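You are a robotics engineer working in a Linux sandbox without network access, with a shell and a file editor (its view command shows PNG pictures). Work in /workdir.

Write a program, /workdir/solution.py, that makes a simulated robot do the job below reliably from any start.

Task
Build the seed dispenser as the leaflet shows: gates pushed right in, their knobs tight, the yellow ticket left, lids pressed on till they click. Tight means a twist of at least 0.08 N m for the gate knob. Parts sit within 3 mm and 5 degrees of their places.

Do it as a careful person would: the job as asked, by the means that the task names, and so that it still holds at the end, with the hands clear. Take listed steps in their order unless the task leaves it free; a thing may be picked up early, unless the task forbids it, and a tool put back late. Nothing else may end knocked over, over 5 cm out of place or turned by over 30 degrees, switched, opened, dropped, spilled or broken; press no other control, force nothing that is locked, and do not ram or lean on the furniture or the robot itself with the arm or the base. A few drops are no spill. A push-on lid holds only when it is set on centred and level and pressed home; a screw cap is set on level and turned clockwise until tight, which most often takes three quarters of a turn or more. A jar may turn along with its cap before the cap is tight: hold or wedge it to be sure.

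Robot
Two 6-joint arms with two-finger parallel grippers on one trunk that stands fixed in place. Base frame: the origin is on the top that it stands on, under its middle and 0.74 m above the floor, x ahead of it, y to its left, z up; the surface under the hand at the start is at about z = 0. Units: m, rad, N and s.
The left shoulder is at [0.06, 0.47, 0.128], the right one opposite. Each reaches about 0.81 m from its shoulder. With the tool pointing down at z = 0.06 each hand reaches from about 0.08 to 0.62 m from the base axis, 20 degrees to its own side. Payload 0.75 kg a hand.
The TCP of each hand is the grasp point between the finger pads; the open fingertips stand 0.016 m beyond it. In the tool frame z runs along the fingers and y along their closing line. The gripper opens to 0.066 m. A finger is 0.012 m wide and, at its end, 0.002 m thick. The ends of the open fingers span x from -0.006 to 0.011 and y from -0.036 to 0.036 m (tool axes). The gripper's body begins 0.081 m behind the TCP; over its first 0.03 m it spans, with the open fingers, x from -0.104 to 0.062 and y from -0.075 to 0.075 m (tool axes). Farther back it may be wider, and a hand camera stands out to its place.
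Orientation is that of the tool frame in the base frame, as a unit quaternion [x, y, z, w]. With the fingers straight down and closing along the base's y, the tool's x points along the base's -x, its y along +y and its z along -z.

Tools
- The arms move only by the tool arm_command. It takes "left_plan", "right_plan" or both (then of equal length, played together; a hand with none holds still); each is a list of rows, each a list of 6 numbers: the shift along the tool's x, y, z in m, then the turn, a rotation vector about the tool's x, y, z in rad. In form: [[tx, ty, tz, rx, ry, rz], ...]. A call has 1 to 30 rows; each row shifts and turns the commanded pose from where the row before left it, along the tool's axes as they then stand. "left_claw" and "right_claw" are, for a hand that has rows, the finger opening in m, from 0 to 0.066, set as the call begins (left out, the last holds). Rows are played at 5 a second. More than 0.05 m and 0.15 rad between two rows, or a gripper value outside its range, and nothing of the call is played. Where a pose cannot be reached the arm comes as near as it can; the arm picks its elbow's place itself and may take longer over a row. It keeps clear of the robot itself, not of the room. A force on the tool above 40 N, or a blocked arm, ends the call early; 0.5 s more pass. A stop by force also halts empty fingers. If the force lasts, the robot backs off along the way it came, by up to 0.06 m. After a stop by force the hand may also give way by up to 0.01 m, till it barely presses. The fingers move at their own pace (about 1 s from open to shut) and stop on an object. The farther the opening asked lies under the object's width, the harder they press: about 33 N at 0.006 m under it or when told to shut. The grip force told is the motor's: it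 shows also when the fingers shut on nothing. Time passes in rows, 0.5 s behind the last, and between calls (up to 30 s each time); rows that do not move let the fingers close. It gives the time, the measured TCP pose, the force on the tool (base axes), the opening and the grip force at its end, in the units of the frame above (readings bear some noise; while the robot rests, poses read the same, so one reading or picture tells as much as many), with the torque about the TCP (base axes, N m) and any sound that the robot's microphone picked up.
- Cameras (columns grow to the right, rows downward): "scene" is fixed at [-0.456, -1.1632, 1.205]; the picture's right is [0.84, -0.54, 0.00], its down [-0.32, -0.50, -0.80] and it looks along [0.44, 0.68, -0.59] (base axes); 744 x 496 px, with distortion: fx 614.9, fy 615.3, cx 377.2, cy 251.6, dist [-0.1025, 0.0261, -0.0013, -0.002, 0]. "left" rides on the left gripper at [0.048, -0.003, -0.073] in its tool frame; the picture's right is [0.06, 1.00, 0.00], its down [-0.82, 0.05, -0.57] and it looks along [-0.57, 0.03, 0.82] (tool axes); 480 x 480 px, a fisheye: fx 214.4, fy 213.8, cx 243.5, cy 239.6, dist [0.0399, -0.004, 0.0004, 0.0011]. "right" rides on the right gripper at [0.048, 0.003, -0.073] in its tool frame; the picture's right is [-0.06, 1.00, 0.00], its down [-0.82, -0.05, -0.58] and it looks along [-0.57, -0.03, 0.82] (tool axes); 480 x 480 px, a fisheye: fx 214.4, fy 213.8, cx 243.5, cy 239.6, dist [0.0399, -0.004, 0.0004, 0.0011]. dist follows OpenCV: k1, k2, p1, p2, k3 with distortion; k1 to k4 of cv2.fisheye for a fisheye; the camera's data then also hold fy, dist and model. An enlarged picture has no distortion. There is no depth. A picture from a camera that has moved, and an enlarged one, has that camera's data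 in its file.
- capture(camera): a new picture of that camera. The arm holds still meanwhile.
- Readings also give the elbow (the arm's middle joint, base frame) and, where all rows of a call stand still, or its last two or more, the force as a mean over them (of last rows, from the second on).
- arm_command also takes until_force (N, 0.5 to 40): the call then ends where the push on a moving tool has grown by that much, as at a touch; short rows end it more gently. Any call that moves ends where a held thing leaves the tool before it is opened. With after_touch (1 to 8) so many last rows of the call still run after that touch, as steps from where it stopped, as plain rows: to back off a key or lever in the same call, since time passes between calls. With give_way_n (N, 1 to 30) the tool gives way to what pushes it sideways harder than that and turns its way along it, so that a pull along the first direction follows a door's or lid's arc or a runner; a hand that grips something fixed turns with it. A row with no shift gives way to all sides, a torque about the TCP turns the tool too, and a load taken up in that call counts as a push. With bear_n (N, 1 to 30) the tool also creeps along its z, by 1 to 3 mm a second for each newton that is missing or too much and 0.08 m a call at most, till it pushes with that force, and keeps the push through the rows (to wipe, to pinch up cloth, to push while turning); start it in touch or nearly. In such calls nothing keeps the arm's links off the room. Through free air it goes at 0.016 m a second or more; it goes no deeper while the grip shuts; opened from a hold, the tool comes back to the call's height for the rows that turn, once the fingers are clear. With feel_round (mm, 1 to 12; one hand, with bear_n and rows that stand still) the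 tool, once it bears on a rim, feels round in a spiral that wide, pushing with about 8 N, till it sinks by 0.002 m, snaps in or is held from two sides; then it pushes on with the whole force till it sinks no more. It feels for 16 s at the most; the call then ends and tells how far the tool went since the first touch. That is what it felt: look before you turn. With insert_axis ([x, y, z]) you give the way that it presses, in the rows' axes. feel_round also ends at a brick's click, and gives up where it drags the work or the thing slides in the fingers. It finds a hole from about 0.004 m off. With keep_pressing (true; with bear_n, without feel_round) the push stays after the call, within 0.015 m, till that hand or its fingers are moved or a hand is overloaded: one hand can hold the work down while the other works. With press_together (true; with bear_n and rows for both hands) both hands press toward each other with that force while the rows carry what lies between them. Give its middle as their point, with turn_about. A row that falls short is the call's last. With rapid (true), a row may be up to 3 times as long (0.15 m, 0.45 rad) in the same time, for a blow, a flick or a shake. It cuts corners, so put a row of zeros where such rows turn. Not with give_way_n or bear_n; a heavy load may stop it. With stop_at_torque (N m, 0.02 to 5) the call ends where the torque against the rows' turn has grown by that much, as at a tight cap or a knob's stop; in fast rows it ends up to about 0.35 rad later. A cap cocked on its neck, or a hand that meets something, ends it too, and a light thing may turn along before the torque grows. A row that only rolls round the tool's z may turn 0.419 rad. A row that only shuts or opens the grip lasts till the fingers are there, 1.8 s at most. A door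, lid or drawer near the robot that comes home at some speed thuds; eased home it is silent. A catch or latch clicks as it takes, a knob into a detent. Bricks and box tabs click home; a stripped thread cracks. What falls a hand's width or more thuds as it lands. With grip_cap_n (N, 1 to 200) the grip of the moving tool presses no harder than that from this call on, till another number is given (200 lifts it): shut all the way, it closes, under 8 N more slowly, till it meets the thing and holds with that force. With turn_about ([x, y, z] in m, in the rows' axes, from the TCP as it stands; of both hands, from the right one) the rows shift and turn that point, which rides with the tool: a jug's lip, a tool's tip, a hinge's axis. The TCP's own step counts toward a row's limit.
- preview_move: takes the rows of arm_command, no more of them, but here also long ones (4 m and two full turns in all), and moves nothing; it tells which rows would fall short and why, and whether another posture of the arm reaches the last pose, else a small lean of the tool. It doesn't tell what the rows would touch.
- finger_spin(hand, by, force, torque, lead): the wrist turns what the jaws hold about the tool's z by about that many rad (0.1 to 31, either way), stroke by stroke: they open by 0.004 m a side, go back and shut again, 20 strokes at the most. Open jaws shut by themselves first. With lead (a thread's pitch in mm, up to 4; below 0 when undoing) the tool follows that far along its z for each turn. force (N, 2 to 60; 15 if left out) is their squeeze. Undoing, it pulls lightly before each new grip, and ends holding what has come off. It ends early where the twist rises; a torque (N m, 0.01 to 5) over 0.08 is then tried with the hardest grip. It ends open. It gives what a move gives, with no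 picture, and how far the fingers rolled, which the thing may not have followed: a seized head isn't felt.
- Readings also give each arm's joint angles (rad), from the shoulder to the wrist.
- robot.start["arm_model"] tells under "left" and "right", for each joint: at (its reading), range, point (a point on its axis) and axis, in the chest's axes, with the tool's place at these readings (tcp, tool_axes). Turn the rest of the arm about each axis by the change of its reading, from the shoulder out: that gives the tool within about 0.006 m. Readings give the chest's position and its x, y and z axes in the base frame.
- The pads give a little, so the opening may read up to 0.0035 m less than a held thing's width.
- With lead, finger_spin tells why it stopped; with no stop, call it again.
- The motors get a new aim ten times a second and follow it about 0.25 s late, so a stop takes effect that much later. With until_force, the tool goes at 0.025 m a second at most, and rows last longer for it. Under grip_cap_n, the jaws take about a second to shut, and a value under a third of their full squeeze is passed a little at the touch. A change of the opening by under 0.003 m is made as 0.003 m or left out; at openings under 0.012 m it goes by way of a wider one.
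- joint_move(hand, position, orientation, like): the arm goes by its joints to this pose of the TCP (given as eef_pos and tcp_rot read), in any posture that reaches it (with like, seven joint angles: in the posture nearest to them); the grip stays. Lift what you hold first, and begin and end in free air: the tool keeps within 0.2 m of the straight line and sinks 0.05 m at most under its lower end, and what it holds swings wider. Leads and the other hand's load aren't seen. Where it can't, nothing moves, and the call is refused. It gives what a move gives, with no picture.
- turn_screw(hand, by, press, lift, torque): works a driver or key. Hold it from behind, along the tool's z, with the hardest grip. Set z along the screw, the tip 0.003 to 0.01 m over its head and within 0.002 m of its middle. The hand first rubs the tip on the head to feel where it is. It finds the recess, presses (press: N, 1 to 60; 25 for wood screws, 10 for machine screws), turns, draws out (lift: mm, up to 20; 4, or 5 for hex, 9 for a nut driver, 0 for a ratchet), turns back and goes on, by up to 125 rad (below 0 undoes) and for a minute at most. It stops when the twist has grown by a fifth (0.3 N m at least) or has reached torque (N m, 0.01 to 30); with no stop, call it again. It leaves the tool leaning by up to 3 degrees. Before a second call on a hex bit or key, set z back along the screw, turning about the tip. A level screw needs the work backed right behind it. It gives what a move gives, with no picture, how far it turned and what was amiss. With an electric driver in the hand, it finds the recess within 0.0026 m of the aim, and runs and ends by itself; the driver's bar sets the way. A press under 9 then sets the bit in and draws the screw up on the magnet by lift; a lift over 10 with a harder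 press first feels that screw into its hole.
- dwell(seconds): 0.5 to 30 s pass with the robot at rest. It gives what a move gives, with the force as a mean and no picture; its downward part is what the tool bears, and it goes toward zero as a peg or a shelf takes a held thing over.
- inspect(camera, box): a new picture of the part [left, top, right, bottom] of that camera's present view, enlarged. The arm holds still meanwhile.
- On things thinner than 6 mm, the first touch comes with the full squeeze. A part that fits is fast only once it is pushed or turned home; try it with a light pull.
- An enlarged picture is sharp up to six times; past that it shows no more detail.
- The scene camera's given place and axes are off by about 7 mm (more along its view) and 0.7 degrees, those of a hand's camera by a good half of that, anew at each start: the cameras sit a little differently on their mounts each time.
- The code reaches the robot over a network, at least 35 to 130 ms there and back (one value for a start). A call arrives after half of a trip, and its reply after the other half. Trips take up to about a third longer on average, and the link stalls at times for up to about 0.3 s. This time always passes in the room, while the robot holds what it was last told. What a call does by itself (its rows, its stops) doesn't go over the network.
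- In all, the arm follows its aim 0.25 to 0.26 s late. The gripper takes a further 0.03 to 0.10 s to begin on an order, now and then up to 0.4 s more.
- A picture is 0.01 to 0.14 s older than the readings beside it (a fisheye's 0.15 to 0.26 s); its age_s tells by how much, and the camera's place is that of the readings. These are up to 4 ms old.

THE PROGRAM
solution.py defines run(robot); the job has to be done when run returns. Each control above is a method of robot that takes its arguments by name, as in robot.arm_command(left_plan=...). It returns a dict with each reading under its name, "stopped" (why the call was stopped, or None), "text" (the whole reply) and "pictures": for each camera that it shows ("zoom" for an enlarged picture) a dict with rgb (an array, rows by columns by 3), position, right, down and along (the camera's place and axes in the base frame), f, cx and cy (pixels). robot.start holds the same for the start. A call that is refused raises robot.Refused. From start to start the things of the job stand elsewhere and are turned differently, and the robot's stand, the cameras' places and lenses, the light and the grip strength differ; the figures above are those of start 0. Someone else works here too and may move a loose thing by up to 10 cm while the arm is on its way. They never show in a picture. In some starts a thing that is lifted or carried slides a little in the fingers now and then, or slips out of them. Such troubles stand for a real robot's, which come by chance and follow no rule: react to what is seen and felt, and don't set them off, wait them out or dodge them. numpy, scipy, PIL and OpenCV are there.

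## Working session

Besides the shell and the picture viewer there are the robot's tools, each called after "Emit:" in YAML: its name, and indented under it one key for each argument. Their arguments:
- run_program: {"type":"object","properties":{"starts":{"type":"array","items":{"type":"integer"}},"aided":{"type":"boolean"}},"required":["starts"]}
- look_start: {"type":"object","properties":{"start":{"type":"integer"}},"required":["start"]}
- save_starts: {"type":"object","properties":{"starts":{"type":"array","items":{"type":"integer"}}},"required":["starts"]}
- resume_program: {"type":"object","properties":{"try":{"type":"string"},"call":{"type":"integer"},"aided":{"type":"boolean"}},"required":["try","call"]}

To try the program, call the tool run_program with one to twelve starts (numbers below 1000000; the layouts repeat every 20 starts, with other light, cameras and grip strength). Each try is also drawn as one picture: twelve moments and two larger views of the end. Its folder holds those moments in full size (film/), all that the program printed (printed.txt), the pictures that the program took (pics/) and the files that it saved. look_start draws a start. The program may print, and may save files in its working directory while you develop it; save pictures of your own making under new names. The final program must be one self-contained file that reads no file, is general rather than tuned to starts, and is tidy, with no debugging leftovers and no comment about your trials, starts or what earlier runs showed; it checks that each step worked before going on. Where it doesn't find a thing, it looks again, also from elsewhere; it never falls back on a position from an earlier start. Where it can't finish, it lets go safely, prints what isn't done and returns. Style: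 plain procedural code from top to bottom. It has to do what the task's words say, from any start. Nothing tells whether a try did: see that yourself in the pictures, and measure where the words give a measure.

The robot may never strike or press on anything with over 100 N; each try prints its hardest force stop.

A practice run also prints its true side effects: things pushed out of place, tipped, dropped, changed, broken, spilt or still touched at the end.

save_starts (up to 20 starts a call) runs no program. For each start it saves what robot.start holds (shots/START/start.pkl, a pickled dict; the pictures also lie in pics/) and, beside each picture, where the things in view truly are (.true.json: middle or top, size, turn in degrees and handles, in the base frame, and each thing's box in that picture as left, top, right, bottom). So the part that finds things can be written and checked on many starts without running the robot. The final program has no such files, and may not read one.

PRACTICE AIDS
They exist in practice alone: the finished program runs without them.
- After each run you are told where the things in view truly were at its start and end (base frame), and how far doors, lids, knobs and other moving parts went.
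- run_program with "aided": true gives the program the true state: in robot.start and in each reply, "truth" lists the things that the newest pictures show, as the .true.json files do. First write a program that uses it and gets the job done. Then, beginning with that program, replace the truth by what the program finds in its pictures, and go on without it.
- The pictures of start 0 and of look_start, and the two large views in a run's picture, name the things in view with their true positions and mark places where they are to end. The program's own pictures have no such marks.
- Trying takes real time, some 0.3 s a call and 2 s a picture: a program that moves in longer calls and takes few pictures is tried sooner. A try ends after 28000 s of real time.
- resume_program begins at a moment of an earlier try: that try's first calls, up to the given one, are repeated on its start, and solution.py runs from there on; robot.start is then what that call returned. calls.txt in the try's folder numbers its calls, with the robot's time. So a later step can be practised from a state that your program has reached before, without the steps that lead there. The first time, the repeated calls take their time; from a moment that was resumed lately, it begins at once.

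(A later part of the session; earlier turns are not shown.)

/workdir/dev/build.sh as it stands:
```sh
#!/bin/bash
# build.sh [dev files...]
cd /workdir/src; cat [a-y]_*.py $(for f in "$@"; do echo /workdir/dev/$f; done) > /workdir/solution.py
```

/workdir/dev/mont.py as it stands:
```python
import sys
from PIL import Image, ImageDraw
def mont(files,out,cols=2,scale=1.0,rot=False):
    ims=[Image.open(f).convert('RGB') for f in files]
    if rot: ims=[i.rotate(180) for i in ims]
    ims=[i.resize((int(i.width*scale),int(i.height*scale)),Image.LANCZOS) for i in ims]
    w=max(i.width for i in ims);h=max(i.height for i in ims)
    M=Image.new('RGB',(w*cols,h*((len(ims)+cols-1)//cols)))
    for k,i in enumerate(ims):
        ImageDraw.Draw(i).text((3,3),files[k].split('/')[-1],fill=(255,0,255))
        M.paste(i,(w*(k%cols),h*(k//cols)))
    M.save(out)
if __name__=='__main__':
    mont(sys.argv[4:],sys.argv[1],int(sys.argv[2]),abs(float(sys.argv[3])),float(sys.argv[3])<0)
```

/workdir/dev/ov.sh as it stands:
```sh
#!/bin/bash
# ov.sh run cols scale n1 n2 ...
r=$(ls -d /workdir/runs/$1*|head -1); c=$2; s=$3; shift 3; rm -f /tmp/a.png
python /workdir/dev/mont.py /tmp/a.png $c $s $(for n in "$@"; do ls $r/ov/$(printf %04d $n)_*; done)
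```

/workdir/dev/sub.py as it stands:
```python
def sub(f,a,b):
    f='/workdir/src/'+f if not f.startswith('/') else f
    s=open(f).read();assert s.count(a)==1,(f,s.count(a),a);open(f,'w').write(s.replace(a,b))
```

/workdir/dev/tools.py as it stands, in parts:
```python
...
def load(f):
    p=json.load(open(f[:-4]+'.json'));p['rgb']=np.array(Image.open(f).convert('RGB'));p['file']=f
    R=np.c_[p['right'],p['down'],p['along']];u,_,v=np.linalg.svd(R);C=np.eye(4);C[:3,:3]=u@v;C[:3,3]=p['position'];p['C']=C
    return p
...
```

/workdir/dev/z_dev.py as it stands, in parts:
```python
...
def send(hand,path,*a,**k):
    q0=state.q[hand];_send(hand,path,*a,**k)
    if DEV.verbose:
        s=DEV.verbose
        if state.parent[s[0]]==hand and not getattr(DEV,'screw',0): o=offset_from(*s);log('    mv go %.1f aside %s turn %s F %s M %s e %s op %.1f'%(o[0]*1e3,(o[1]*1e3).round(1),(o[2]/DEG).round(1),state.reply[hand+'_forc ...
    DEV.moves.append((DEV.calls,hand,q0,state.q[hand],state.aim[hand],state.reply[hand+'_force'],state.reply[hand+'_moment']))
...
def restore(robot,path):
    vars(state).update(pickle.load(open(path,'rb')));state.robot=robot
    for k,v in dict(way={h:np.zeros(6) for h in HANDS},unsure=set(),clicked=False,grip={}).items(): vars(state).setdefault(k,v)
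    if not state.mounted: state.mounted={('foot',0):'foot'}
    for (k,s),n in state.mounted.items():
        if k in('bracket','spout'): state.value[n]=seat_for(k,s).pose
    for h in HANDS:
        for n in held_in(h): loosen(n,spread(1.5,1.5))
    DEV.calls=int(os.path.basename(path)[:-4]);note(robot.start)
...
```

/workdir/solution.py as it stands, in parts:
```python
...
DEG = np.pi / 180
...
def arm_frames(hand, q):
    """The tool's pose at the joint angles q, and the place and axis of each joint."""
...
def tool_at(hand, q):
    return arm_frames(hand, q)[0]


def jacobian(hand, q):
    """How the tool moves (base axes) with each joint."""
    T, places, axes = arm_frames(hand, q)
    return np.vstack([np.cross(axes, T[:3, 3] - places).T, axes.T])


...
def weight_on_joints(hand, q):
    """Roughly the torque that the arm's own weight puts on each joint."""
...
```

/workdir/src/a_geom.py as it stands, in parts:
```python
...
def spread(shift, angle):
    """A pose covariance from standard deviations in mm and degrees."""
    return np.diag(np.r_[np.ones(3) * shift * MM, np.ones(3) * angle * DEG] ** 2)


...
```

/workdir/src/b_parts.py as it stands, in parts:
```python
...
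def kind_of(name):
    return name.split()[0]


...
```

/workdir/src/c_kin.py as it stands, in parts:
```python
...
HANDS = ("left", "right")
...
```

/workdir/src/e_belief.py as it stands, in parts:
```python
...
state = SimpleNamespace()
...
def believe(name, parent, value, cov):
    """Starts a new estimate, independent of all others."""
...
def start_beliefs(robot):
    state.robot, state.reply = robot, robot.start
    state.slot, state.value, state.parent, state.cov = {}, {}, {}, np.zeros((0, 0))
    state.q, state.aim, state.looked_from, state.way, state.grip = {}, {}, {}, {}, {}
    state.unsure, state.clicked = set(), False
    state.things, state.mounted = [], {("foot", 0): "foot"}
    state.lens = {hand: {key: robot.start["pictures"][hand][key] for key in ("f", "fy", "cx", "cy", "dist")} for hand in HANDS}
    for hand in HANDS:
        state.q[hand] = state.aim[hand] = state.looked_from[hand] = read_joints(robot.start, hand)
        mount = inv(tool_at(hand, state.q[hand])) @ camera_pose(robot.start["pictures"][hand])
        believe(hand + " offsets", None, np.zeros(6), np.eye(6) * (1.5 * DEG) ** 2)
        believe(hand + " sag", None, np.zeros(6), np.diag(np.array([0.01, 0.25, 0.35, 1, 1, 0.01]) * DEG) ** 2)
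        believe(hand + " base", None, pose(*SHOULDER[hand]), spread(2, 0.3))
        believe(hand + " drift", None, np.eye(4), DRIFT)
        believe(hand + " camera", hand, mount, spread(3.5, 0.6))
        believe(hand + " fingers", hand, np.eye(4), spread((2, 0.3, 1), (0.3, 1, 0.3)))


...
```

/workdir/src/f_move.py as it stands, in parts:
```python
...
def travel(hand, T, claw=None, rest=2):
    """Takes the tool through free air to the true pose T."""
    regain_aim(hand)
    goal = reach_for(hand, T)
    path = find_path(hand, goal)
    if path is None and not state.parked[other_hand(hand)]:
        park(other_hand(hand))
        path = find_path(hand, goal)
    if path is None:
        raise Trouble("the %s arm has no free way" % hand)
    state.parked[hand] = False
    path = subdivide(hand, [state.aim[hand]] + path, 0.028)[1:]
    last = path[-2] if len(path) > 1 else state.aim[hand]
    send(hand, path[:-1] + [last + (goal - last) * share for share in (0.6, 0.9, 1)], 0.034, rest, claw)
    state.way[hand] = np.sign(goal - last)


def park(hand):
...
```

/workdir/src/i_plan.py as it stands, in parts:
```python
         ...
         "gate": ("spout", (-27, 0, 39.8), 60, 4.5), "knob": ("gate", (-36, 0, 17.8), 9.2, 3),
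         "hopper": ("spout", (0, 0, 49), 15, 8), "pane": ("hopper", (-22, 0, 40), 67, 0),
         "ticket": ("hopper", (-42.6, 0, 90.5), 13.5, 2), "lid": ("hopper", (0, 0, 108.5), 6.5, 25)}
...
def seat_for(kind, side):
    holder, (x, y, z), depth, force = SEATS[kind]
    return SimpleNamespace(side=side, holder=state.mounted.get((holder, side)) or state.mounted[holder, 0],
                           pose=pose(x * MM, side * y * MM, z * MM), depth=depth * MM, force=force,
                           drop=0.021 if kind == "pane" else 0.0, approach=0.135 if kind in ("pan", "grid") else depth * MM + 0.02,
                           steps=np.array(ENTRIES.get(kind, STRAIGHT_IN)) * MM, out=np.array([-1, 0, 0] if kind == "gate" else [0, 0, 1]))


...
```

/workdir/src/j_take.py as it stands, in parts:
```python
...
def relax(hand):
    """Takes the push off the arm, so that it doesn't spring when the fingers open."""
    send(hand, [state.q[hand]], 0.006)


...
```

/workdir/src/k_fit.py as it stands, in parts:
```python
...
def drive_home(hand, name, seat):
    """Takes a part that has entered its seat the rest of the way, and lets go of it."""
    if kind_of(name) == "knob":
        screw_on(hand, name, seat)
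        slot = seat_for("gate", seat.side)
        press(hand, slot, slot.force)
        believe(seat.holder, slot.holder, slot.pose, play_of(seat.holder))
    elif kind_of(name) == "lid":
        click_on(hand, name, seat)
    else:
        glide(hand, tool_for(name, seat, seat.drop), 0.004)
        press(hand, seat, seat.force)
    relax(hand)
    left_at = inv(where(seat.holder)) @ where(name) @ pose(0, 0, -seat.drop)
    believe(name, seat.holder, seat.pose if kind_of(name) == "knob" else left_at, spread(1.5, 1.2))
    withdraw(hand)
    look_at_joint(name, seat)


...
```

View /tmp/a.png

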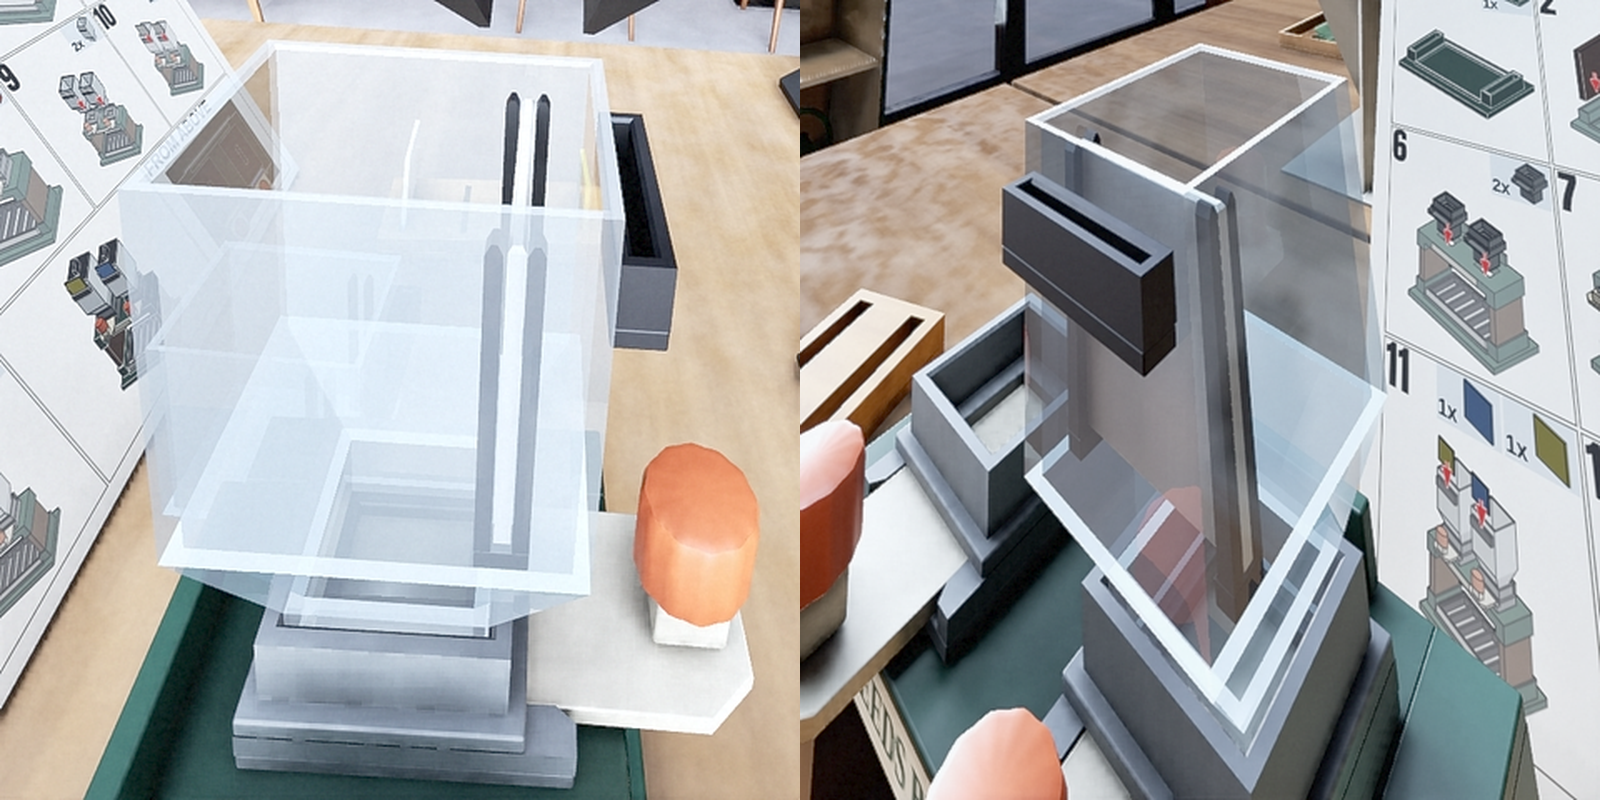

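```bash
cd /workdir; python - <<'E'
import sys;sys.path.insert(0,'dev')
from sub import sub
sub('i_plan.py','"pane": ("hopper", (-22, 0, 40), 67, 0)','"pane": ("hopper", (-22, 0, 43.5), 63.5, 0)')
sub('i_plan.py','drop=0.021 if','drop=0.0175 if')
sub('f_move.py','''    state.way[hand] = np.sign(goal - last)
''','''    state.way[hand] = np.sign(goal - last)
    state.droop[hand] = (goal - state.q[hand]) * [0, 0, 0, 1, 1, 1]
''')
sub('e_belief.py','state.way, state.grip = {}, {}, {}, {}, {}','state.way, state.droop, state.grip = {}, {}, {}, {}, {}, {}')
sub('j_take.py','send(hand, [state.q[hand]], 0.006)','send(hand, [state.q[hand] + state.droop[hand]], 0.006)')
sub('k_fit.py','''    believe(name, seat.holder, seat.pose if kind_of(name) == "knob" else left_at, spread(1.5, 1.2))
''','''    believe(name, seat.holder, seat.pose if kind_of(name) in ("knob", "pane") else left_at,
            spread((1, 0.3, 1.5), (0.3, 0.5, 0.3)) if kind_of(name) == "pane" else spread(1.5, 1.2))
''')
sub('/workdir/dev/z_dev.py',"unsure=set(),","droop={h:np.zeros(6) for h in HANDS},unsure=set(),")
E
dev/go.sh 025 775 '[("pane",-1),("ticket",-1),("lid",-1)]'
```

```text
(no output)
```

Emit:
resume_program:
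  try: "025_start1"
  call: 775

```text
start 1: the program ran to its end; ended at 1300 s after 168 calls; force stops 0; side effects: dsp lid0 is still touched; picture: runs/028_start1/film.png
truly, at the start (base frame, m): dispenser foot middle [0.421, 0.105, 0.018], turned -88.0 degrees; bin bracket middle [0.247, 0.308, 0.024], turned -114.0 degrees; spill pan middle [0.415, 0.282, 0.009], turned 0.0 degrees; spill grid middle [0.6, 0.226, 0.007], turned -109.0 degrees; side panel middle [0.451, 0.434, 0.062], turned -67.0 degrees; spout housing middle [0.361, -0.05, 0.032], turned -80.0 degrees; slide gate middle [0.273, 0.138, 0.014], turned -105.0 degrees; seed hopper middle [0.489, -0.049, 0.058], turned -91.0 degrees; hopper pane middle [0.449, -0.253, 0.037], turned -86.0 degrees; chia price ticket middle [0.37, -0.258, 0.029], turned -86.0 degrees; side panel middle [0.469, 0.39, 0.062], turned -67.0 degrees; spout housing middle [0.367, -0.147, 0.032], turned -98.0 degrees; slide gate middle [0.268, 0.064, 0.014], turned -90.0 degrees; seed hopper middle [0.469, -0.141, 0.058], turned -96.0 degrees; hopper pane middle [0.489, -0.25, 0.037], turned -86.0 degrees; flax price ticket middle [0.41, -0.256, 0.029], turned -86.0 degrees
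truly, at the end (base frame, m): dispenser foot middle [0.421, 0.105, 0.018], turned -88.0 degrees; bin bracket middle [0.421, 0.105, 0.123], turned -88.0 degrees; spill pan middle [0.421, 0.104, 0.021], turned 92.0 degrees; spill grid middle [0.422, 0.104, 0.023], turned -88.0 degrees; side panel middle [0.424, 0.021, 0.068], turned -88.0 degrees; spout housing middle [0.415, 0.15, 0.125], turned -89.0 degrees; slide gate middle [0.396, 0.06, 0.146], turned -89.0 degrees; seed hopper middle [0.489, -0.049, 0.058], turned -91.0 degrees; hopper pane middle [0.402, 0.06, 0.217], turned -89.0 degrees; chia price ticket middle [0.369, -0.258, 0.029], turned -86.0 degrees; side panel middle [0.418, 0.189, 0.068], turned -88.0 degrees; spout housing middle [0.418, 0.06, 0.125], turned -88.0 degrees; slide gate middle [0.393, 0.15, 0.147], turned -89.0 degrees; seed hopper middle [0.419, 0.061, 0.2], turned -89.0 degrees; hopper pane middle [0.487, -0.251, 0.037], turned -86.0 degrees; flax price ticket middle [0.381, 0.06, 0.257], turned -89.0 degrees
2 -0. ] F [2.7, -7.0, 7.6] M [0.1, 0.02, 0.03] e [-0.1  0.2 -0.1 -0.1  0.4  1.1] op 6.7
[933 1288s]     mv go 2.3 aside [-0.   1.3  0. ] turn [-0.2 -0.5 -0.1] F [3.9, -6.8, 8.5] M [0.09, 0.06, 0.1] e [-0.1  0.4 -0.1  0.1  0.5  1.2] op 6.7
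[934 1290s]     mv go 2.1 aside [0.  0.7 0. ] turn [-0.3 -0.7 -0.2] F [2.7, -6.6, 10.1] M [0.12, 0.1, 0.07] e [-0.2  0.4  0.4  0.2  0.3  1.4] op 6.7
[935 1291s]     mv go 2.1 aside [0.1 1.  0. ] turn [-0.5 -1.  -0.3] F [3.1, -6.6, 11.9] M [0.11, 0.08, 0.07] e [-0.2  0.6  0.4  0.4  0.4  1.4] op 6.7
[936 1292s]     mv go 1.9 aside [-0.  1.  0.] turn [-0.8 -1.3 -0.3] F [2.5, -6.5, 13.1] M [0.12, 0.18, 0.06] e [-0.2  0.9  0.4  0.4  0.5  1.4] op 6.7
[937 1293s]     mv go 2.0 aside [0.  1.5 0. ] turn [-1.  -1.5 -0.4] F [2.8, -4.2, 13.7] M [0.14, 0.26, 0.07] e [-0.2  1.2  0.6  0.5  0.5  1.5] op 6.7
[938 1293s]    > arm_command heard: snap
[938 1294s]     mv go 1.3 aside [-0.2  1.7  0. ] turn [-1.1 -1.7 -0.4] F [2.1, -4.7, 14.9] M [0.12, 0.26, 0.08] e [-0.3  1.4  0.6  0.7  0.4  1.5] op 6.7
[939 1295s]     mv go 1.2 aside [0.2 1.2 0. ] turn [-1.4 -1.9 -0.5] F [2.0, -5.4, 15.5] M [0.21, 0.29, 0.09] e [-0.3  1.5  0.9  0.7  0.4  1.6] op 6.9
[940 1296s]     mv go 1.3 aside [0.1 2.  0. ] turn [-1.8 -2.2 -0.6] F [2.2, -4.4, 19.1] M [0.17, 0.3, 0.07] e [-0.3  2.   0.4  0.8  0.9  1.5] op 6.9
[941 1298s]     mv go 1.2 aside [0.3 1.9 0. ] turn [-2.1 -2.5 -0.5] F [2.9, -5.0, 18.8] M [0.2, 0.28, 0.04] e [-0.3  2.2  0.6  0.9  0.8  1.5] op 6.9
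[942 1299s]     mv go 1.3 aside [0.6 1.9 0. ] turn [-2.3 -2.7 -0.6] F [1.0, -3.9, 20.3] M [0.25, 0.33, 0.11] e [-0.3  2.4  0.8  0.9  0.8  1.6] op 6.9
[943 1300s]     mv go 1.1 aside [0.9 1.2 0. ] turn [-2.5 -3.  -0.7] F [2.0, -4.0, 22.8] M [0.3, 0.31, 0.1] e [-0.4  2.5  1.   1.2  0.9  1.6] op 7.0
Traceback (most recent call last):
  File "solution.py", line 1886, in steps
    else: mount(kind,side)
          ~~~~~^^^^^^^^^^^
  File "solution.py", line 1853, in g
    r=f(*a,**k)
  File "solution.py", line 1770, in mount
    install(hand, name, seat)
    ~~~~~~~^^^^^^^^^^^^^^^^^^
  File "solution.py", line 1853, in g
    r=f(*a,**k)
  File "solution.py", line 1760, in install
    drive_home(hand, name, seat)
    ~~~~~~~~~~^^^^^^^^^^^^^^^^^^
  File "solution.py", line 1739, in drive_home
    click_on(hand, name, seat)
    ~~~~~~~~^^^^^^^^^^^^^^^^^^
  File "solution.py", line 1707, in click_on
    raise Trouble("the lid doesn't click")
<run_path>.Trouble: the lid doesn't click
[943 1300s] END real 325 cpu 21
```

```bash
cd /workdir; cut -c1-200 runs/028_start1/printed.txt | sed -n '42,175p' | grep -v "accept.* foot"
```

```text
[819 1140s] ENTER pane 1 True go 59.5 aside [-0.2 -0.2  0. ] turn [ 0.2 -0.1 -0.2]
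[820 1142s]     mv go 16.7 aside [-0.4  0.2  0. ] turn [ 0.1 -0.  -0.2] F [5.8, -4.6, 2.1] M [0.13, 0.06, -0.01] e [ 0.1 -1.7  1.4 -0.2 -1.7  0.9] op 1.8
[821 1143s]     mv go 17.4 aside [ 1.5 -0.4  0. ] turn [-0.1 -0.4  0.1] F [-5.3, 3.5, -2.1] M [-0.13, -0.01, 0.04] e [ 0.   0.  -0.  -0.4 -1.1  0.7] op 1.8
[826 1148s]   accept #23 l hopper 1 m=0.53 n=1406 d [ 0.  -0.2  0.2 -0.1  0.  -0.1] sd [0.3 0.3 0.3 0.2 0.2 0.2]
[826 1148s]   accept #25 r hopper 1 m=0.58 n=1167 d [-0.1 -0.3 -0.  -0.1 -0.1 -0.2] sd [0.2 0.2 0.2 0.1 0.1 0.1]
[826 1148s]   accept #26 l pane 1 m=0.65 n=148 d [ 0.4  0.1 -0.3 -0.   0.   0. ] sd [1.  0.4 1.5 0.3 0.5 0.3]
[826 1148s]   accept #27 r pane 1 m=0.57 n=111 d [ 0.1 -0.1  0.2 -0.2 -0.2  0.1] sd [0.3 0.3 0.7 0.3 0.3 0.2]
[826 1148s]   LOOK pane 1 m=0.65 go -0.2 aside [0.4 0.  0. ] turn [-0.1 -0.   0. ]
[826 1148s] CHECKPOINT done pane -1 call 826 real 103 cpu 7
[826 1148s] STEP ticket -1
[827 1153s] GRASP right ticket 2 grip [  0. -16.  24.] yaw 90 tilt 60 [ 409. -256.    6.    0.   -0.    4.]
[830 1162s]   accept #28 r rack m=0.57 n=549 d [-0.2  0.3 -0.3  0.4  0.1  0.4] sd [1.4 1.4 1.  0.3 0.3 0.6]
[830 1162s]   accept #29 r ticket 2 m=0.81 n=99 d [ 0.2  0.1  0.  -0.4  0.5 -1. ] sd [0.6 0.6 0.4 1.2 1.2 0.6]
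[832 1164s]   accept #30 r rack m=0.62 n=460 d [-0.1  0.3  0.2  0.2 -0.   0.2] sd [0.8 0.8 0.3 0.2 0.2 0.5]
[832 1164s]   accept #31 r ticket 2 m=0.78 n=99 d [-0.  -0.1  0.2  0.4 -0.   0.3] sd [0.3 0.6 0.3 0.5 0.4 0.4]
[838 1169s]   opening 1.8 grip 32.8
[840 1172s]   accept #32 r ticket 2 m=0.56 n=107 d [-0.1  0.2  0.9  0.6  0.   0.4] sd [0.6 1.7 1.6 2.  1.  1. ]
[840 1172s]   in hand [-0.7  0.  -1.  -0.3 -0.3 -0.1]
[842 1177s]   accept #33 r ticket 2 m=0.57 n=105 d [-0.1 -0.1 -0.1 -0.3  0.1  0.2] sd [0.3 1.2 1.2 2.2 0.4 0.4]
[842 1177s]   in hand [-0.7  0.  -1.1 -0.5 -0.1 -0.2]
[842 1177s] GRASP left ticket 2 grip [ 0.  4. 40.] yaw -90 tilt 30 [222.  -1. 228. -17.   0.  -0.]
[844 1182s]   accept #34 l ticket 2 m=0.81 n=130 d [ 0.1 -1.3 -0.9 -1.   0.  -0.4] sd [1.4 1.5 1.4 1.9 0.4 0.4]
[846 1184s]   accept #35 l ticket 2 m=0.79 n=129 d [-0.1 -0.1 -0.2 -0.   0.1  0. ] sd [0.4 0.5 0.5 0.4 0.2 0.2]
[852 1189s]   opening 1.8 grip 32.9
[856 1193s]   accept #36 l ticket 2 m=0.73 n=129 d [ 0.5  0.1 -0.1  0.1 -0.7  0.5] sd [0.8 2.1 1.5 2.  1.  1. ]
[856 1193s]   in hand [ 0.8  0.  -0.6 -0.8  0.5 -0.1]
[856 1193s] CHECKPOINT holding ticket 2 call 856 real 158 cpu 9
[857 1196s]     mv go 34.8 aside [-1.9  0.2  0. ] turn [ 0.1  0.1 -1.1] F [-3.3, 2.4, -2.3] M [-0.11, -0.05, 0.0] e [ 0.  -0.3  0.8 -0.4 -0.9  0.8] op 1.8
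[860 1200s]   accept #38 l hopper 1 m=0.46 n=1371 d [-0.  -0.1  0.1 -0.1  0.  -0.1] sd [0.5 0.5 0.6 0.4 0.4 0.5]
[860 1200s]   accept #40 r hopper 1 m=0.58 n=1323 d [ 0.1 -0.3  0.2  0.1 -0.1  0. ] sd [0.5 0.5 0.5 0.3 0.3 0.3]
[860 1200s]   accept #41 l ticket 2 m=0.80 n=127 d [ 0.   0.2 -0.   0.2 -0.2 -0. ] sd [0.3 1.3 1.1 1.2 0.4 0.4]
[860 1200s]   accept #42 r ticket 2 m=0.75 n=110 d [-0.3  0.6  0.7 -0.2 -0.   0.1] sd [0.4 0.6 0.6 0.5 0.3 0.3]
[860 1200s]   LOOK ticket 2 m=0.80 go 34.7 aside [-2.3  0.2  0. ] turn [ 0.  0. -1.]
[861 1202s]     mv go 21.5 aside [ 0.6 -1.3  0. ] turn [ 0.3  0.6 -0.1] F [6.3, -7.0, 3.6] M [0.05, 0.07, -0.07] e [ 0.1 -1.7  1.2 -0.7 -1.3  0.8] op 1.8
[862 1202s]     mv go 23.1 aside [1.1 0.7 0. ] turn [0.3 0.1 0. ] F [6.5, -7.0, 4.0] M [0.07, 0.09, -0.02] e [ 0.1 -1.7  1.5 -0.4 -1.4  0.8] op 1.8
[864 1202s]   accept #44 l hopper 1 m=0.47 n=1345 d [-0.3 -0.   0.  -0.1 -0.  -0. ] sd [0.3 0.3 0.3 0.2 0.2 0.2]
[864 1202s]   accept #46 r hopper 1 m=0.58 n=1224 d [ 0.  -0.3 -0.   0.1 -0.1 -0. ] sd [0.3 0.3 0.3 0.2 0.2 0.2]
[864 1202s]   accept #47 l ticket 2 m=0.77 n=127 d [-0.1 -0.2 -0.1 -0.   0.1  0.1] sd [0.2 0.4 0.3 0.4 0.2 0.2]
[864 1202s]   accept #48 r ticket 2 m=0.75 n=110 d [-0.2  0.1  0.4 -0.1  0.   0.1] sd [0.3 0.4 0.3 0.3 0.2 0.2]
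[864 1202s]   LOOK ticket 2 m=0.77 go 23.4 aside [1.3 0.8 0. ] turn [0.3 0.1 0. ]
[865 1204s]     mv go 19.7 aside [0.5 1.3 0. ] turn [0.1 0.  0.3] F [5.6, -6.5, 5.1] M [0.11, 0.06, 0.01] e [ 0.3 -1.3  0.8 -0.4 -1.   0.8] op 1.8
[866 1205s]     mv go 17.7 aside [ 0.  -0.2  0. ] turn [0.1 0.  0.3] F [6.1, -6.3, 3.2] M [0.08, 0.11, -0.02] e [ 0.3 -1.4  1.  -0.4 -1.1  0.8] op 1.8
[867 1206s]     mv go 15.5 aside [-0.7  0.1  0. ] turn [0.1 0.1 0.3] F [5.0, -5.2, 4.5] M [0.07, 0.1, -0.08] e [ 0.3 -1.3  0.8 -0.3 -1.1  0.7] op 1.8
[868 1207s]     mv go 13.1 aside [-0.4 -0.3  0. ] turn [0.1 0.  0.2] F [6.4, -6.2, 3.6] M [0.13, 0.1, -0.01] e [ 0.1 -1.2  0.7 -0.2 -1.   0.7] op 1.8
[869 1207s]     mv go 11.6 aside [-0.2 -0.2  0. ] turn [0.2 0.  0.2] F [6.7, -5.5, 4.1] M [0.12, 0.09, -0.06] e [ 0.1 -1.3  0.8 -0.2 -1.   0.6] op 1.8
[870 1208s]     mv go 9.4 aside [-0.1  0.1  0. ] turn [0.2 0.  0.1] F [6.2, -6.8, 3.6] M [0.12, 0.05, -0.03] e [ 0.  -1.3  0.9 -0.1 -1.1  0.7] op 1.8
[870 1208s] ENTER ticket 2 True go 9.4 aside [-0.1  0.1  0. ] turn [0.2 0.  0.1]
[870 1208s] ENTER ticket 2 True go 9.4 aside [-0.1  0.1  0. ] turn [0.2 0.  0.1]
[871 1209s]     mv go 1.9 aside [ 0.2 -0.1  0. ] turn [ 0.1 -0.2  0.1] F [5.4, -5.5, 5.0] M [0.08, 0.07, -0.06] e [-0.1 -1.4  1.3  0.1 -1.4  0.4] op 1.8
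[872 1210s]     mv go 1.6 aside [-0.8  0.2  0. ] turn [-0.1 -0.2  0.1] F [6.1, -5.2, 3.8] M [0.06, 0.08, -0.02] e [-0.1 -1.1  1.2  0.1 -1.4  0.4] op 1.8
[873 1211s]     mv go 2.1 aside [ 0.7 -0.5  0. ] turn [-0.4 -0.6  0.1] F [-0.1, -0.4, 0.7] M [0.09, 0.07, -0.03] e [ 0.   0.  -0.  -0.4 -0.6  1.1] op 1.8
[878 1215s]   accept #50 l hopper 1 m=0.49 n=1389 d [ 0.1 -0.1  0.1 -0.1  0.1  0. ] sd [0.3 0.3 0.3 0.1 0.1 0.2]
[878 1215s]   accept #52 r hopper 1 m=0.58 n=1159 d [-0.   0.1  0.1  0.  -0.  -0. ] sd [0.3 0.3 0.2 0.1 0.1 0.2]
[878 1215s]   accept #53 l ticket 2 m=0.78 n=85 d [-0.2  2.7  1.   1.   0.6  0. ] sd [1.5 1.5 1.5 1.2 1.2 1.2]
[878 1215s]   accept #54 r ticket 2 m=0.76 n=99 d [-0.2 -1.1 -1.  -0.1 -0.1  0.1] sd [0.4 1.2 0.7 0.5 0.3 0.3]
[878 1215s]   LOOK ticket 2 m=0.78 go 1.7 aside [0.5 0.3 0. ] turn [0.2 0.  0.1]
[878 1215s] CHECKPOINT done ticket -1 call 878 real 197 cpu 13
[878 1215s] STEP lid -1
[879 1221s] GRASP left lid 2 grip [ 0.  0. 17.] yaw 0 tilt 0 [227.  -5.   0.  -0.  -0.  -8.]
[881 1228s]   accept #55 l lid 2 m=0.76 n=208 d [ 0.5 -1.7 -1.3  0.2 -0.3  0.3] sd [1.4 1.4 0.9 0.3 0.3 0.6]
[883 1230s]   accept #56 l lid 2 m=0.72 n=189 d [ 0.1  0.1  0.2  0.2 -0.2  0.1] sd [0.8 0.8 0.3 0.2 0.2 0.5]
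[889 1235s]   opening 6.9 grip 33.1
[891 1237s]   accept #57 l lid 2 m=0.58 n=171 d [ 1.3 -0.1  0.9  0.2 -0.9  0.1] sd [1.6 0.4 1.5 1.  2.  1. ]
[891 1237s]   in hand [-0.3 -0.1 -1.  -0.2 -0.7 -0. ]
[891 1237s] PUT left lid 2 [240.  25.   0.   0.   0. -30.]
[893 1240s]   accept #58 l lid 2 m=0.55 n=170 d [-0.4  0.1  0.8  0.5  0.6 -0.4] sd [1.1 0.2 1.  0.4 1.2 0.4]
[893 1240s]   in hand [-0.  -0.2 -1.8 -0.6 -0.1  0.2]
[901 1248s]   accept #59 l lid 2 m=0.67 n=212 d [-1.7  7.1  1.6  0.1 -0.  -0.3] sd [2.4 2.4 0.6 0.2 0.2 2.1]
[901 1248s] GRASP left lid 2 grip [ 0.  0. 19.] yaw 0 tilt 40 [242.  31.   0.   0.  -0. -30.]
[903 1251s]   accept #60 l lid 2 m=0.63 n=249 d [ 0.7  0.4  1.2  0.2 -0.7  0.2] sd [1.4 1.5 0.9 0.3 0.3 0.6]
[905 1253s]   accept #61 l lid 2 m=0.62 n=244 d [ 0.2  0.4  0.1  0.  -0.3  0. ] sd [0.8 0.8 0.3 0.2 0.2 0.5]
[911 1259s]   opening 6.7 grip 32.9
[913 1261s]   accept #62 l lid 2 m=0.58 n=217 d [ 0.8  0.2  0.9  0.2 -0.2  0.2] sd [1.7 0.5 1.5 1.  2.  1. ]
[913 1261s]   in hand [-0.6  0.1 -0.3 -0.3 -0.1  0. ]
[913 1261s] CHECKPOINT holding lid 2 call 913 real 247 cpu 15
[914 1268s]     mv go 27.7 aside [-2.6 -0.8  0. ] turn [ 0.1  0.1 -1.3] F [1.9, -3.0, 1.9] M [0.12, 0.02, 0.1] e [-0.1  0.7 -1.  -0.4  0.7  0.8] op 6.7
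[917 1273s]   accept #64 l hopper 1 m=0.57 n=495 d [-0.1 -0.1  0.4 -0.  -0.  -0.1] sd [0.5 0.5 0.6 0.4 0.4 0.5]
[917 1273s]   accept #66 r hopper 1 m=0.60 n=1565 d [-0.   0.1 -0.1 -0.  -0.1 -0.1] sd [0.4 0.5 0.5 0.2 0.3 0.3]
[917 1273s]   accept #67 l lid 2 m=0.51 n=219 d [ 0.5 -0.  -0.1  0.  -0.5 -0. ] sd [1.1 0.2 1.  0.4 1.2 0.4]
[917 1273s]   accept #68 r lid 2 m=0.49 n=238 d [-0.2 -0.2  0.5  0.1  0.2 -0.1] sd [0.5 0.5 0.4 0.3 0.5 0.4]
[917 1273s]   LOOK lid 2 m=0.51 go 27.3 aside [-1.7 -0.5  0. ] turn [ 0.3 -0.6 -1.4]
[918 1276s]     mv go 24.7 aside [-0.9  0.4  0. ] turn [-0.5 -0.4  0. ] F [0.2, -1.5, 1.9] M [0.01, 0.08, -0.02] e [-0.2  1.1 -0.9 -0.3  0.7  0.7] op 6.7
[919 1277s]     mv go 19.6 aside [0.2 1.8 0. ] turn [-0.5 -0.1 -0. ] F [4.1, -8.8, 4.1] M [0.11, 0.03, 0.06] e [-0.  -0.7 -0.4 -0.6  0.3  1.2] op 6.7
[921 1277s]   accept #70 l hopper 1 m=0.58 n=474 d [-0.2 -0.1  0.1 -0.1  0.  -0. ] sd [0.3 0.3 0.3 0.2 0.2 0.2]
[921 1277s]   accept #72 r hopper 1 m=0.62 n=1504 d [ 0.   0.  -0.1 -0.  -0.  -0. ] sd [0.3 0.3 0.3 0.2 0.1 0.2]
[921 1277s]   accept #73 l lid 2 m=0.49 n=191 d [ 0.1 -0.1 -0.2  0.1  0.1  0. ] sd [0.2 0.2 0.2 0.2 0.3 0.3]
[921 1277s]   accept #74 r lid 2 m=0.44 n=235 d [-0.1 -0.2  0.1  0.2 -0.2  0. ] sd [0.3 0.4 0.2 0.2 0.3 0.3]
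[921 1277s]   LOOK lid 2 m=0.49 go 19.6 aside [0.4 1.7 0. ] turn [-0.3 -0.2  0. ]
[922 1279s]     mv go 14.6 aside [0.5 0.9 0. ] turn [-0.7 -0.2  0.2] F [4.9, -8.5, 3.2] M [0.06, 0.09, 0.01] e [ 0.2 -0.4 -0.6 -0.8  0.5  1. ] op 6.7
[923 1280s]     mv go 13.0 aside [-0.2  0.1  0. ] turn [-0.5 -0.4  0.1] F [2.0, -2.7, 1.4] M [-0.02, 0.05, -0.04] e [ 0.1  0.2 -0.5 -0.6  0.5  0.9] op 6.7
[924 1281s]     mv go 9.1 aside [-0.5  0.4  0. ] turn [-0.3 -0.2  0.2] F [3.1, -4.3, 2.2] M [0.13, 0.06, 0.07] e [-0.1  0.3 -0.5 -0.4  0.3  0.8] op 6.7
[925 1281s]     mv go 6.4 aside [-0.3 -0.4  0. ] turn [-0.3 -0.2  0.1] F [2.5, -4.1, 2.1] M [0.08, 0.04, 0.07] e [-0.1  0.3 -0.7 -0.3  0.5  0.7] op 6.7
[926 1282s]     mv go 8.1 aside [-1.1  0.9  0. ] turn [-0.7 -0.3  0. ] F [4.4, -8.4, 4.0] M [0.03, 0.04, 0.08] e [-0.1 -0.4 -1.  -0.4  0.7  0.6] op 6.7
[927 1283s]     mv go 7.6 aside [0.3 0.9 0. ] turn [-0.7 -0.4 -0. ] F [2.1, -3.8, 2.7] M [0.09, 0.07, 0.07] e [-0.1  0.4 -0.7 -0.6  0.6  0.8] op 6.7
[927 1283s] ENTER lid 2 False go 7.6 aside [0.3 0.9 0. ] turn [-0.7 -0.4 -0. ]
[928 1284s]     mv go 3.3 aside [0.  1.4 0. ] turn [-0.3 -0.3 -0.1] F [3.8, -6.2, 4.0] M [-0.11, -0.06, -0.09] e [-0.   0.  -0.8 -0.3  1.   0.6] op 6.7
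[930 1284s]   accept #76 l hopper 1 m=0.55 n=540 d [-0.2 -0.   0.5 -0.4 -0.  -0.2] sd [0.3 0.3 0.3 0.1 0.1 0.2]
[930 1284s]   accept #78 r hopper 1 m=0.62 n=1295 d [ 0.1 -0.   0.1 -0.3  0.  -0.1] sd [0.2 0.3 0.2 0.1 0.1 0.1]
[930 1284s]   accept #79 l lid 2 m=0.45 n=114 d [ 0.  -0.1 -0.2  0.1  0.1  0. ] sd [0.2 0.1 0.2 0.2 0.2 0.2]
[930 1284s]   accept #80 r lid 2 m=0.50 n=234 d [-0.1 -0.3 -0.1  0.4  0.3 -0.1] sd [0.2 0.3 0.2 0.2 0.2 0.2]
[930 1284s]   LOOK lid 2 m=0.50 go 2.9 aside [0.1 0.9 0. ] turn [ 0.  -0.1  0. ]
[930 1284s] ENTER lid 2 True go 2.9 aside [0.1 0.9 0. ] turn [ 0.  -0.1  0. ]
[931 1286s]     mv go 2.9 aside [-0.1  1.1  0. ] turn [ 0.1 -0.1 -0.1] F [3.0, -2.9, 2.6] M [-0.01, -0.11, -0.04] e [-0.   0.2 -0.6 -0.1  0.7  0.9] op 6.7
[932 1287s]     mv go 2.6 aside [-0.2  1.1  0. ] turn [-0.1 -0.2 -0. ] F [2.7, -7.0, 7.6] M [0.1, 0.02, 0.03] e [-0.1  0.2 -0.1 -0.1  0.4  1.1] op 6.7
[933 1288s]     mv go 2.3 aside [-0.   1.3  0. ] turn [-0.2 -0.5 -0.1] F [3.9, -6.8, 8.5] M [0.09, 0.06, 0.1] e [-0.1  0.4 -0.1  0.1  0.5  1.2] op 6.7
[934 1290s]     mv go 2.1 aside [0.  0.7 0. ] turn [-0.3 -0.7 -0.2] F [2.7, -6.6, 10.1] M [0.12, 0.1, 0.07] e [-0.2  0.4  0.4  0.2  0.3  1.4] op 6.7
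[935 1291s]     mv go 2.1 aside [0.1 1.  0. ] turn [-0.5 -1.  -0.3] F [3.1, -6.6, 11.9] M [0.11, 0.08, 0.07] e [-0.2  0.6  0.4  0.4  0.4  1.4] op 6.7
[936 1292s]     mv go 1.9 aside [-0.  1.  0.] turn [-0.8 -1.3 -0.3] F [2.5, -6.5, 13.1] M [0.12, 0.18, 0.06] e [-0.2  0.9  0.4  0.4  0.5  1.4] op 6.7
[937 1293s]     mv go 2.0 aside [0.  1.5 0. ] turn [-1.  -1.5 -0.4] F [2.8, -4.2, 13.7] M [0.14, 0.26, 0.07] e [-0.2  1.2  0.6  0.5  0.5  1.5] op 6.7
[938 1293s]    > arm_command heard: snap
[938 1294s]     mv go 1.3 aside [-0.2  1.7  0. ] turn [-1.1 -1.7 -0.4] F [2.1, -4.7, 14.9] M [0.12, 0.26, 0.08] e [-0.3  1.4  0.6  0.7  0.4  1.5] op 6.7
[939 1295s]     mv go 1.2 aside [0.2 1.2 0. ] turn [-1.4 -1.9 -0.5] F [2.0, -5.4, 15.5] M [0.21, 0.29, 0.09] e [-0.3  1.5  0.9  0.7  0.4  1.6] op 6.9
[940 1296s]     mv go 1.3 aside [0.1 2.  0. ] turn [-1.8 -2.2 -0.6] F [2.2, -4.4, 19.1] M [0.17, 0.3, 0.07] e [-0.3  2.   0.4  0.8  0.9  1.5] op 6.9
[941 1298s]     mv go 1.2 aside [0.3 1.9 0. ] turn [-2.1 -2.5 -0.5] F [2.9, -5.0, 18.8] M [0.2, 0.28, 0.04] e [-0.3  2.2  0.6  0.9  0.8  1.5] op 6.9
[942 1299s]     mv go 1.3 aside [0.6 1.9 0. ] turn [-2.3 -2.7 -0.6] F [1.0, -3.9, 20.3] M [0.25, 0.33, 0.11] e [-0.3  2.4  0.8  0.9  0.8  1.6] op 6.9
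[943 1300s]     mv go 1.1 aside [0.9 1.2 0. ] turn [-2.5 -3.  -0.7] F [2.0, -4.0, 22.8] M [0.3, 0.31, 0.1] e [-0.4  2.5  1.   1.2  0.9  1.6] op 7.0
Traceback (most recent call last):
  File "solution.py", line 1886, in steps
    else: mount(kind,side)
          ~~~~~^^^^^^^^^^^
```

View /workdir/runs/028_start1/film.png

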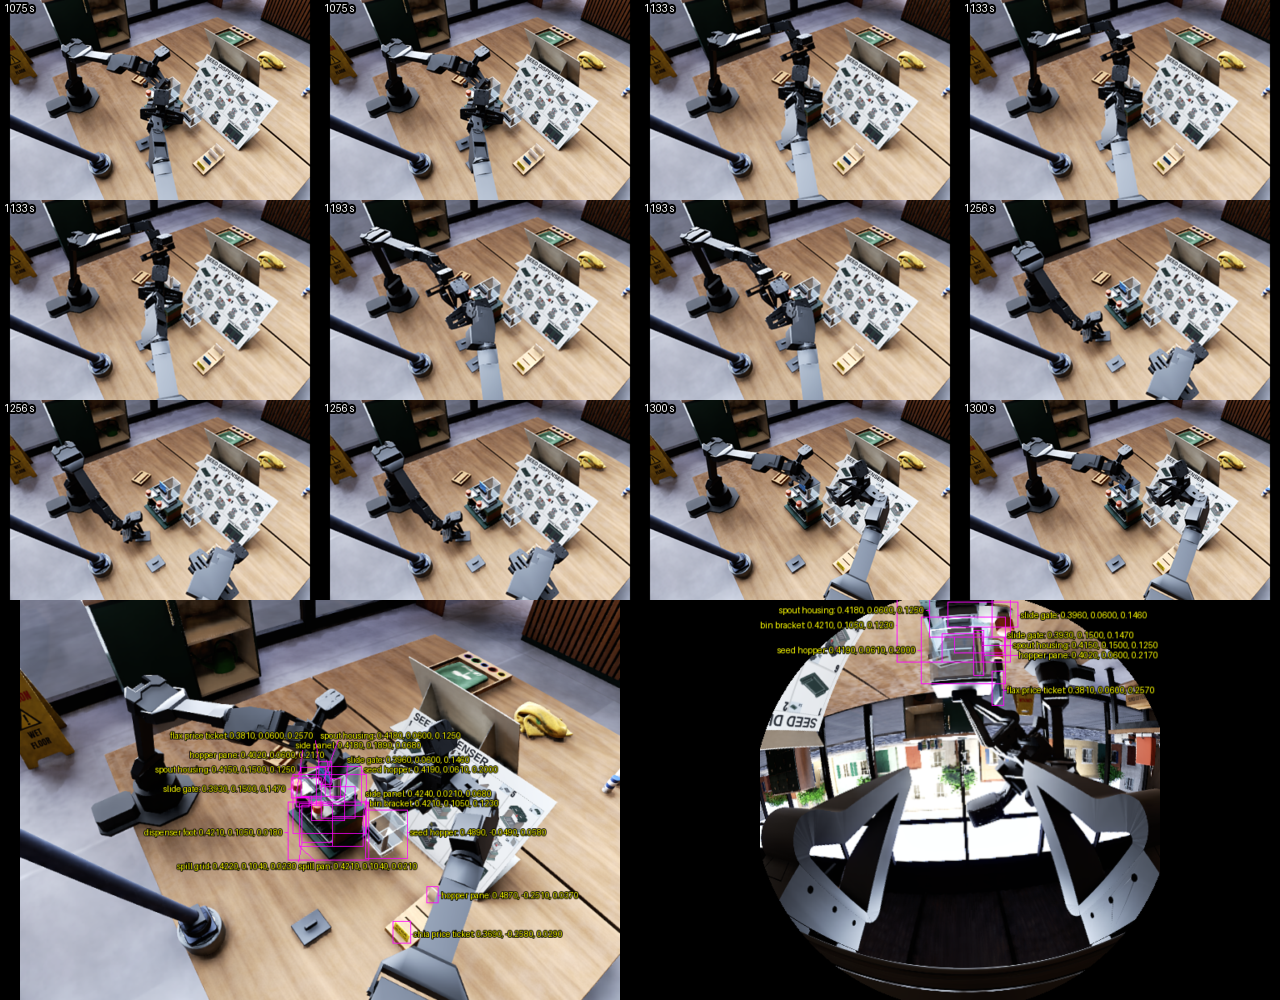

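```bash
cd /workdir; dev/build.sh; cat > dev/w1.py <<'E'
import sys,pickle,glob
sys.path.insert(0,'/workdir')
from solution import *
np.set_printoptions(precision=2,suppress=True,linewidth=200)
rows=[]
for f in sorted(glob.glob('/workdir/runs/02[0-9]*/moves.pkl')+glob.glob('/workdir/runs/01[5-9]*/moves.pkl')):
    for c,h,q0,q,aim,F,M in pickle.load(open(f,'rb')):
        if '028' in f and 891<=c<=903: T=tool_at(h,q);print(c,h,(T[:3,3]*1e3).round(1),(q/DEG).round(1),((aim-q)/DEG).round(1),F)
        if h=='left' and np.abs(q-q0).max()<0.06:
            J=jacobian(h,q);T,p,a=arm_frames(h,q)
            g=np.cross(a,T[:3,0])[:,2] # gravity moment of an offset along tool x
            rows.append((aim-q,-J.T@np.r_[F,M],weight_on_joints(h,q),g))
e,t,w,g=[np.array(x) for x in zip(*rows)]
for j in range(6):
    A=np.c_[e[:,j],w[:,j],g[:,j],np.ones(len(e))];x=np.linalg.lstsq(A,t[:,j],rcond=None)[0]
    print(j,x,'res',np.std(A@x-t[:,j]).round(3),'sd',np.std(t[:,j]).round(3),len(e))
E
python dev/w1.py
```

```text
892 left [242.6  29.9  45.4] [67.8 30.8 80.8 -1.  70.5 39.1] [ 0.1 -0.6 -0.7  0.2  0.   1.2] [2.7, -6.7, -1.6]
894 left [245.3  24.2  35.7] [67.8 30.8 82.8 -1.  65.6 40.7] [ 0.1  1.  -0.6  0.4 -0.1  1. ] [1.2, -0.6, 1.2]
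895 left [243.9  25.6  25.4] [67.9 31.5 83.7 -1.  64.2 40.6] [ 0.2  1.2 -0.8  0.5  0.1  0.9] [0.0, 0.9, 3.7]
896 left [243.9  25.6  25.4] [67.9 31.5 83.7 -1.  64.2 40.6] [ 0.2  1.7 -1.   0.6 -0.   0.8] [-1.3, 3.8, 8.4]
897 left [243.5  26.8  25.5] [67.9 31.3 84.  -1.  64.2 40.6] [ 0.   0.2 -0.3  0.2  0.   1.2] [1.6, -6.4, 3.9]
898 left [241.7  27.4  25.2] [68.  31.1 84.4 -1.  64.  40.6] [-0.2  0.4 -0.7  0.2  0.3  1.2] [2.5, -6.5, 2.9]
899 left [241.7  27.5  25.2] [68.  31.1 84.4 -1.  64.  40.6] [-0.2  0.4 -0.7  0.2  0.2  1.2] [2.3, -5.7, 2.3]
900 left [240.7  31.8  70.1] [68.1 27.2 81.9 -1.2 70.9 41. ] [-0.2 -0.5 -1.6  0.4  0.3  0.7] [0.0, -0.4, -2.8]
902 left [205.7  60.1  72. ] [ 84.6  10.7 118.  -55.6  40.3  95.4] [ 0.3  0.2 -0.9  0.3  0.3  0.7] [0.5, -4.2, -1.7]
0 [15.49  0.    0.   -0.02] res 0.388 sd 0.394 653
1 [37.93  0.29  0.39 -1.59] res 1.253 sd 1.346 653
2 [80.08  0.09  0.28  0.05] res 1.329 sd 1.564 653
3 [ 3.87  0.62 -0.09  0.02] res 0.239 sd 0.251 653
4 [-1.21  1.12  0.23  0.07] res 0.973 sd 0.996 653
5 [ 0.58  0.    0.16 -0.  ] res 0.03 sd 0.031 653
```

```bash
cd /workdir; dev/ov.sh 028 4 0.8 55 57 58 59 60 62 73 74 
```

```text
(no output)
```

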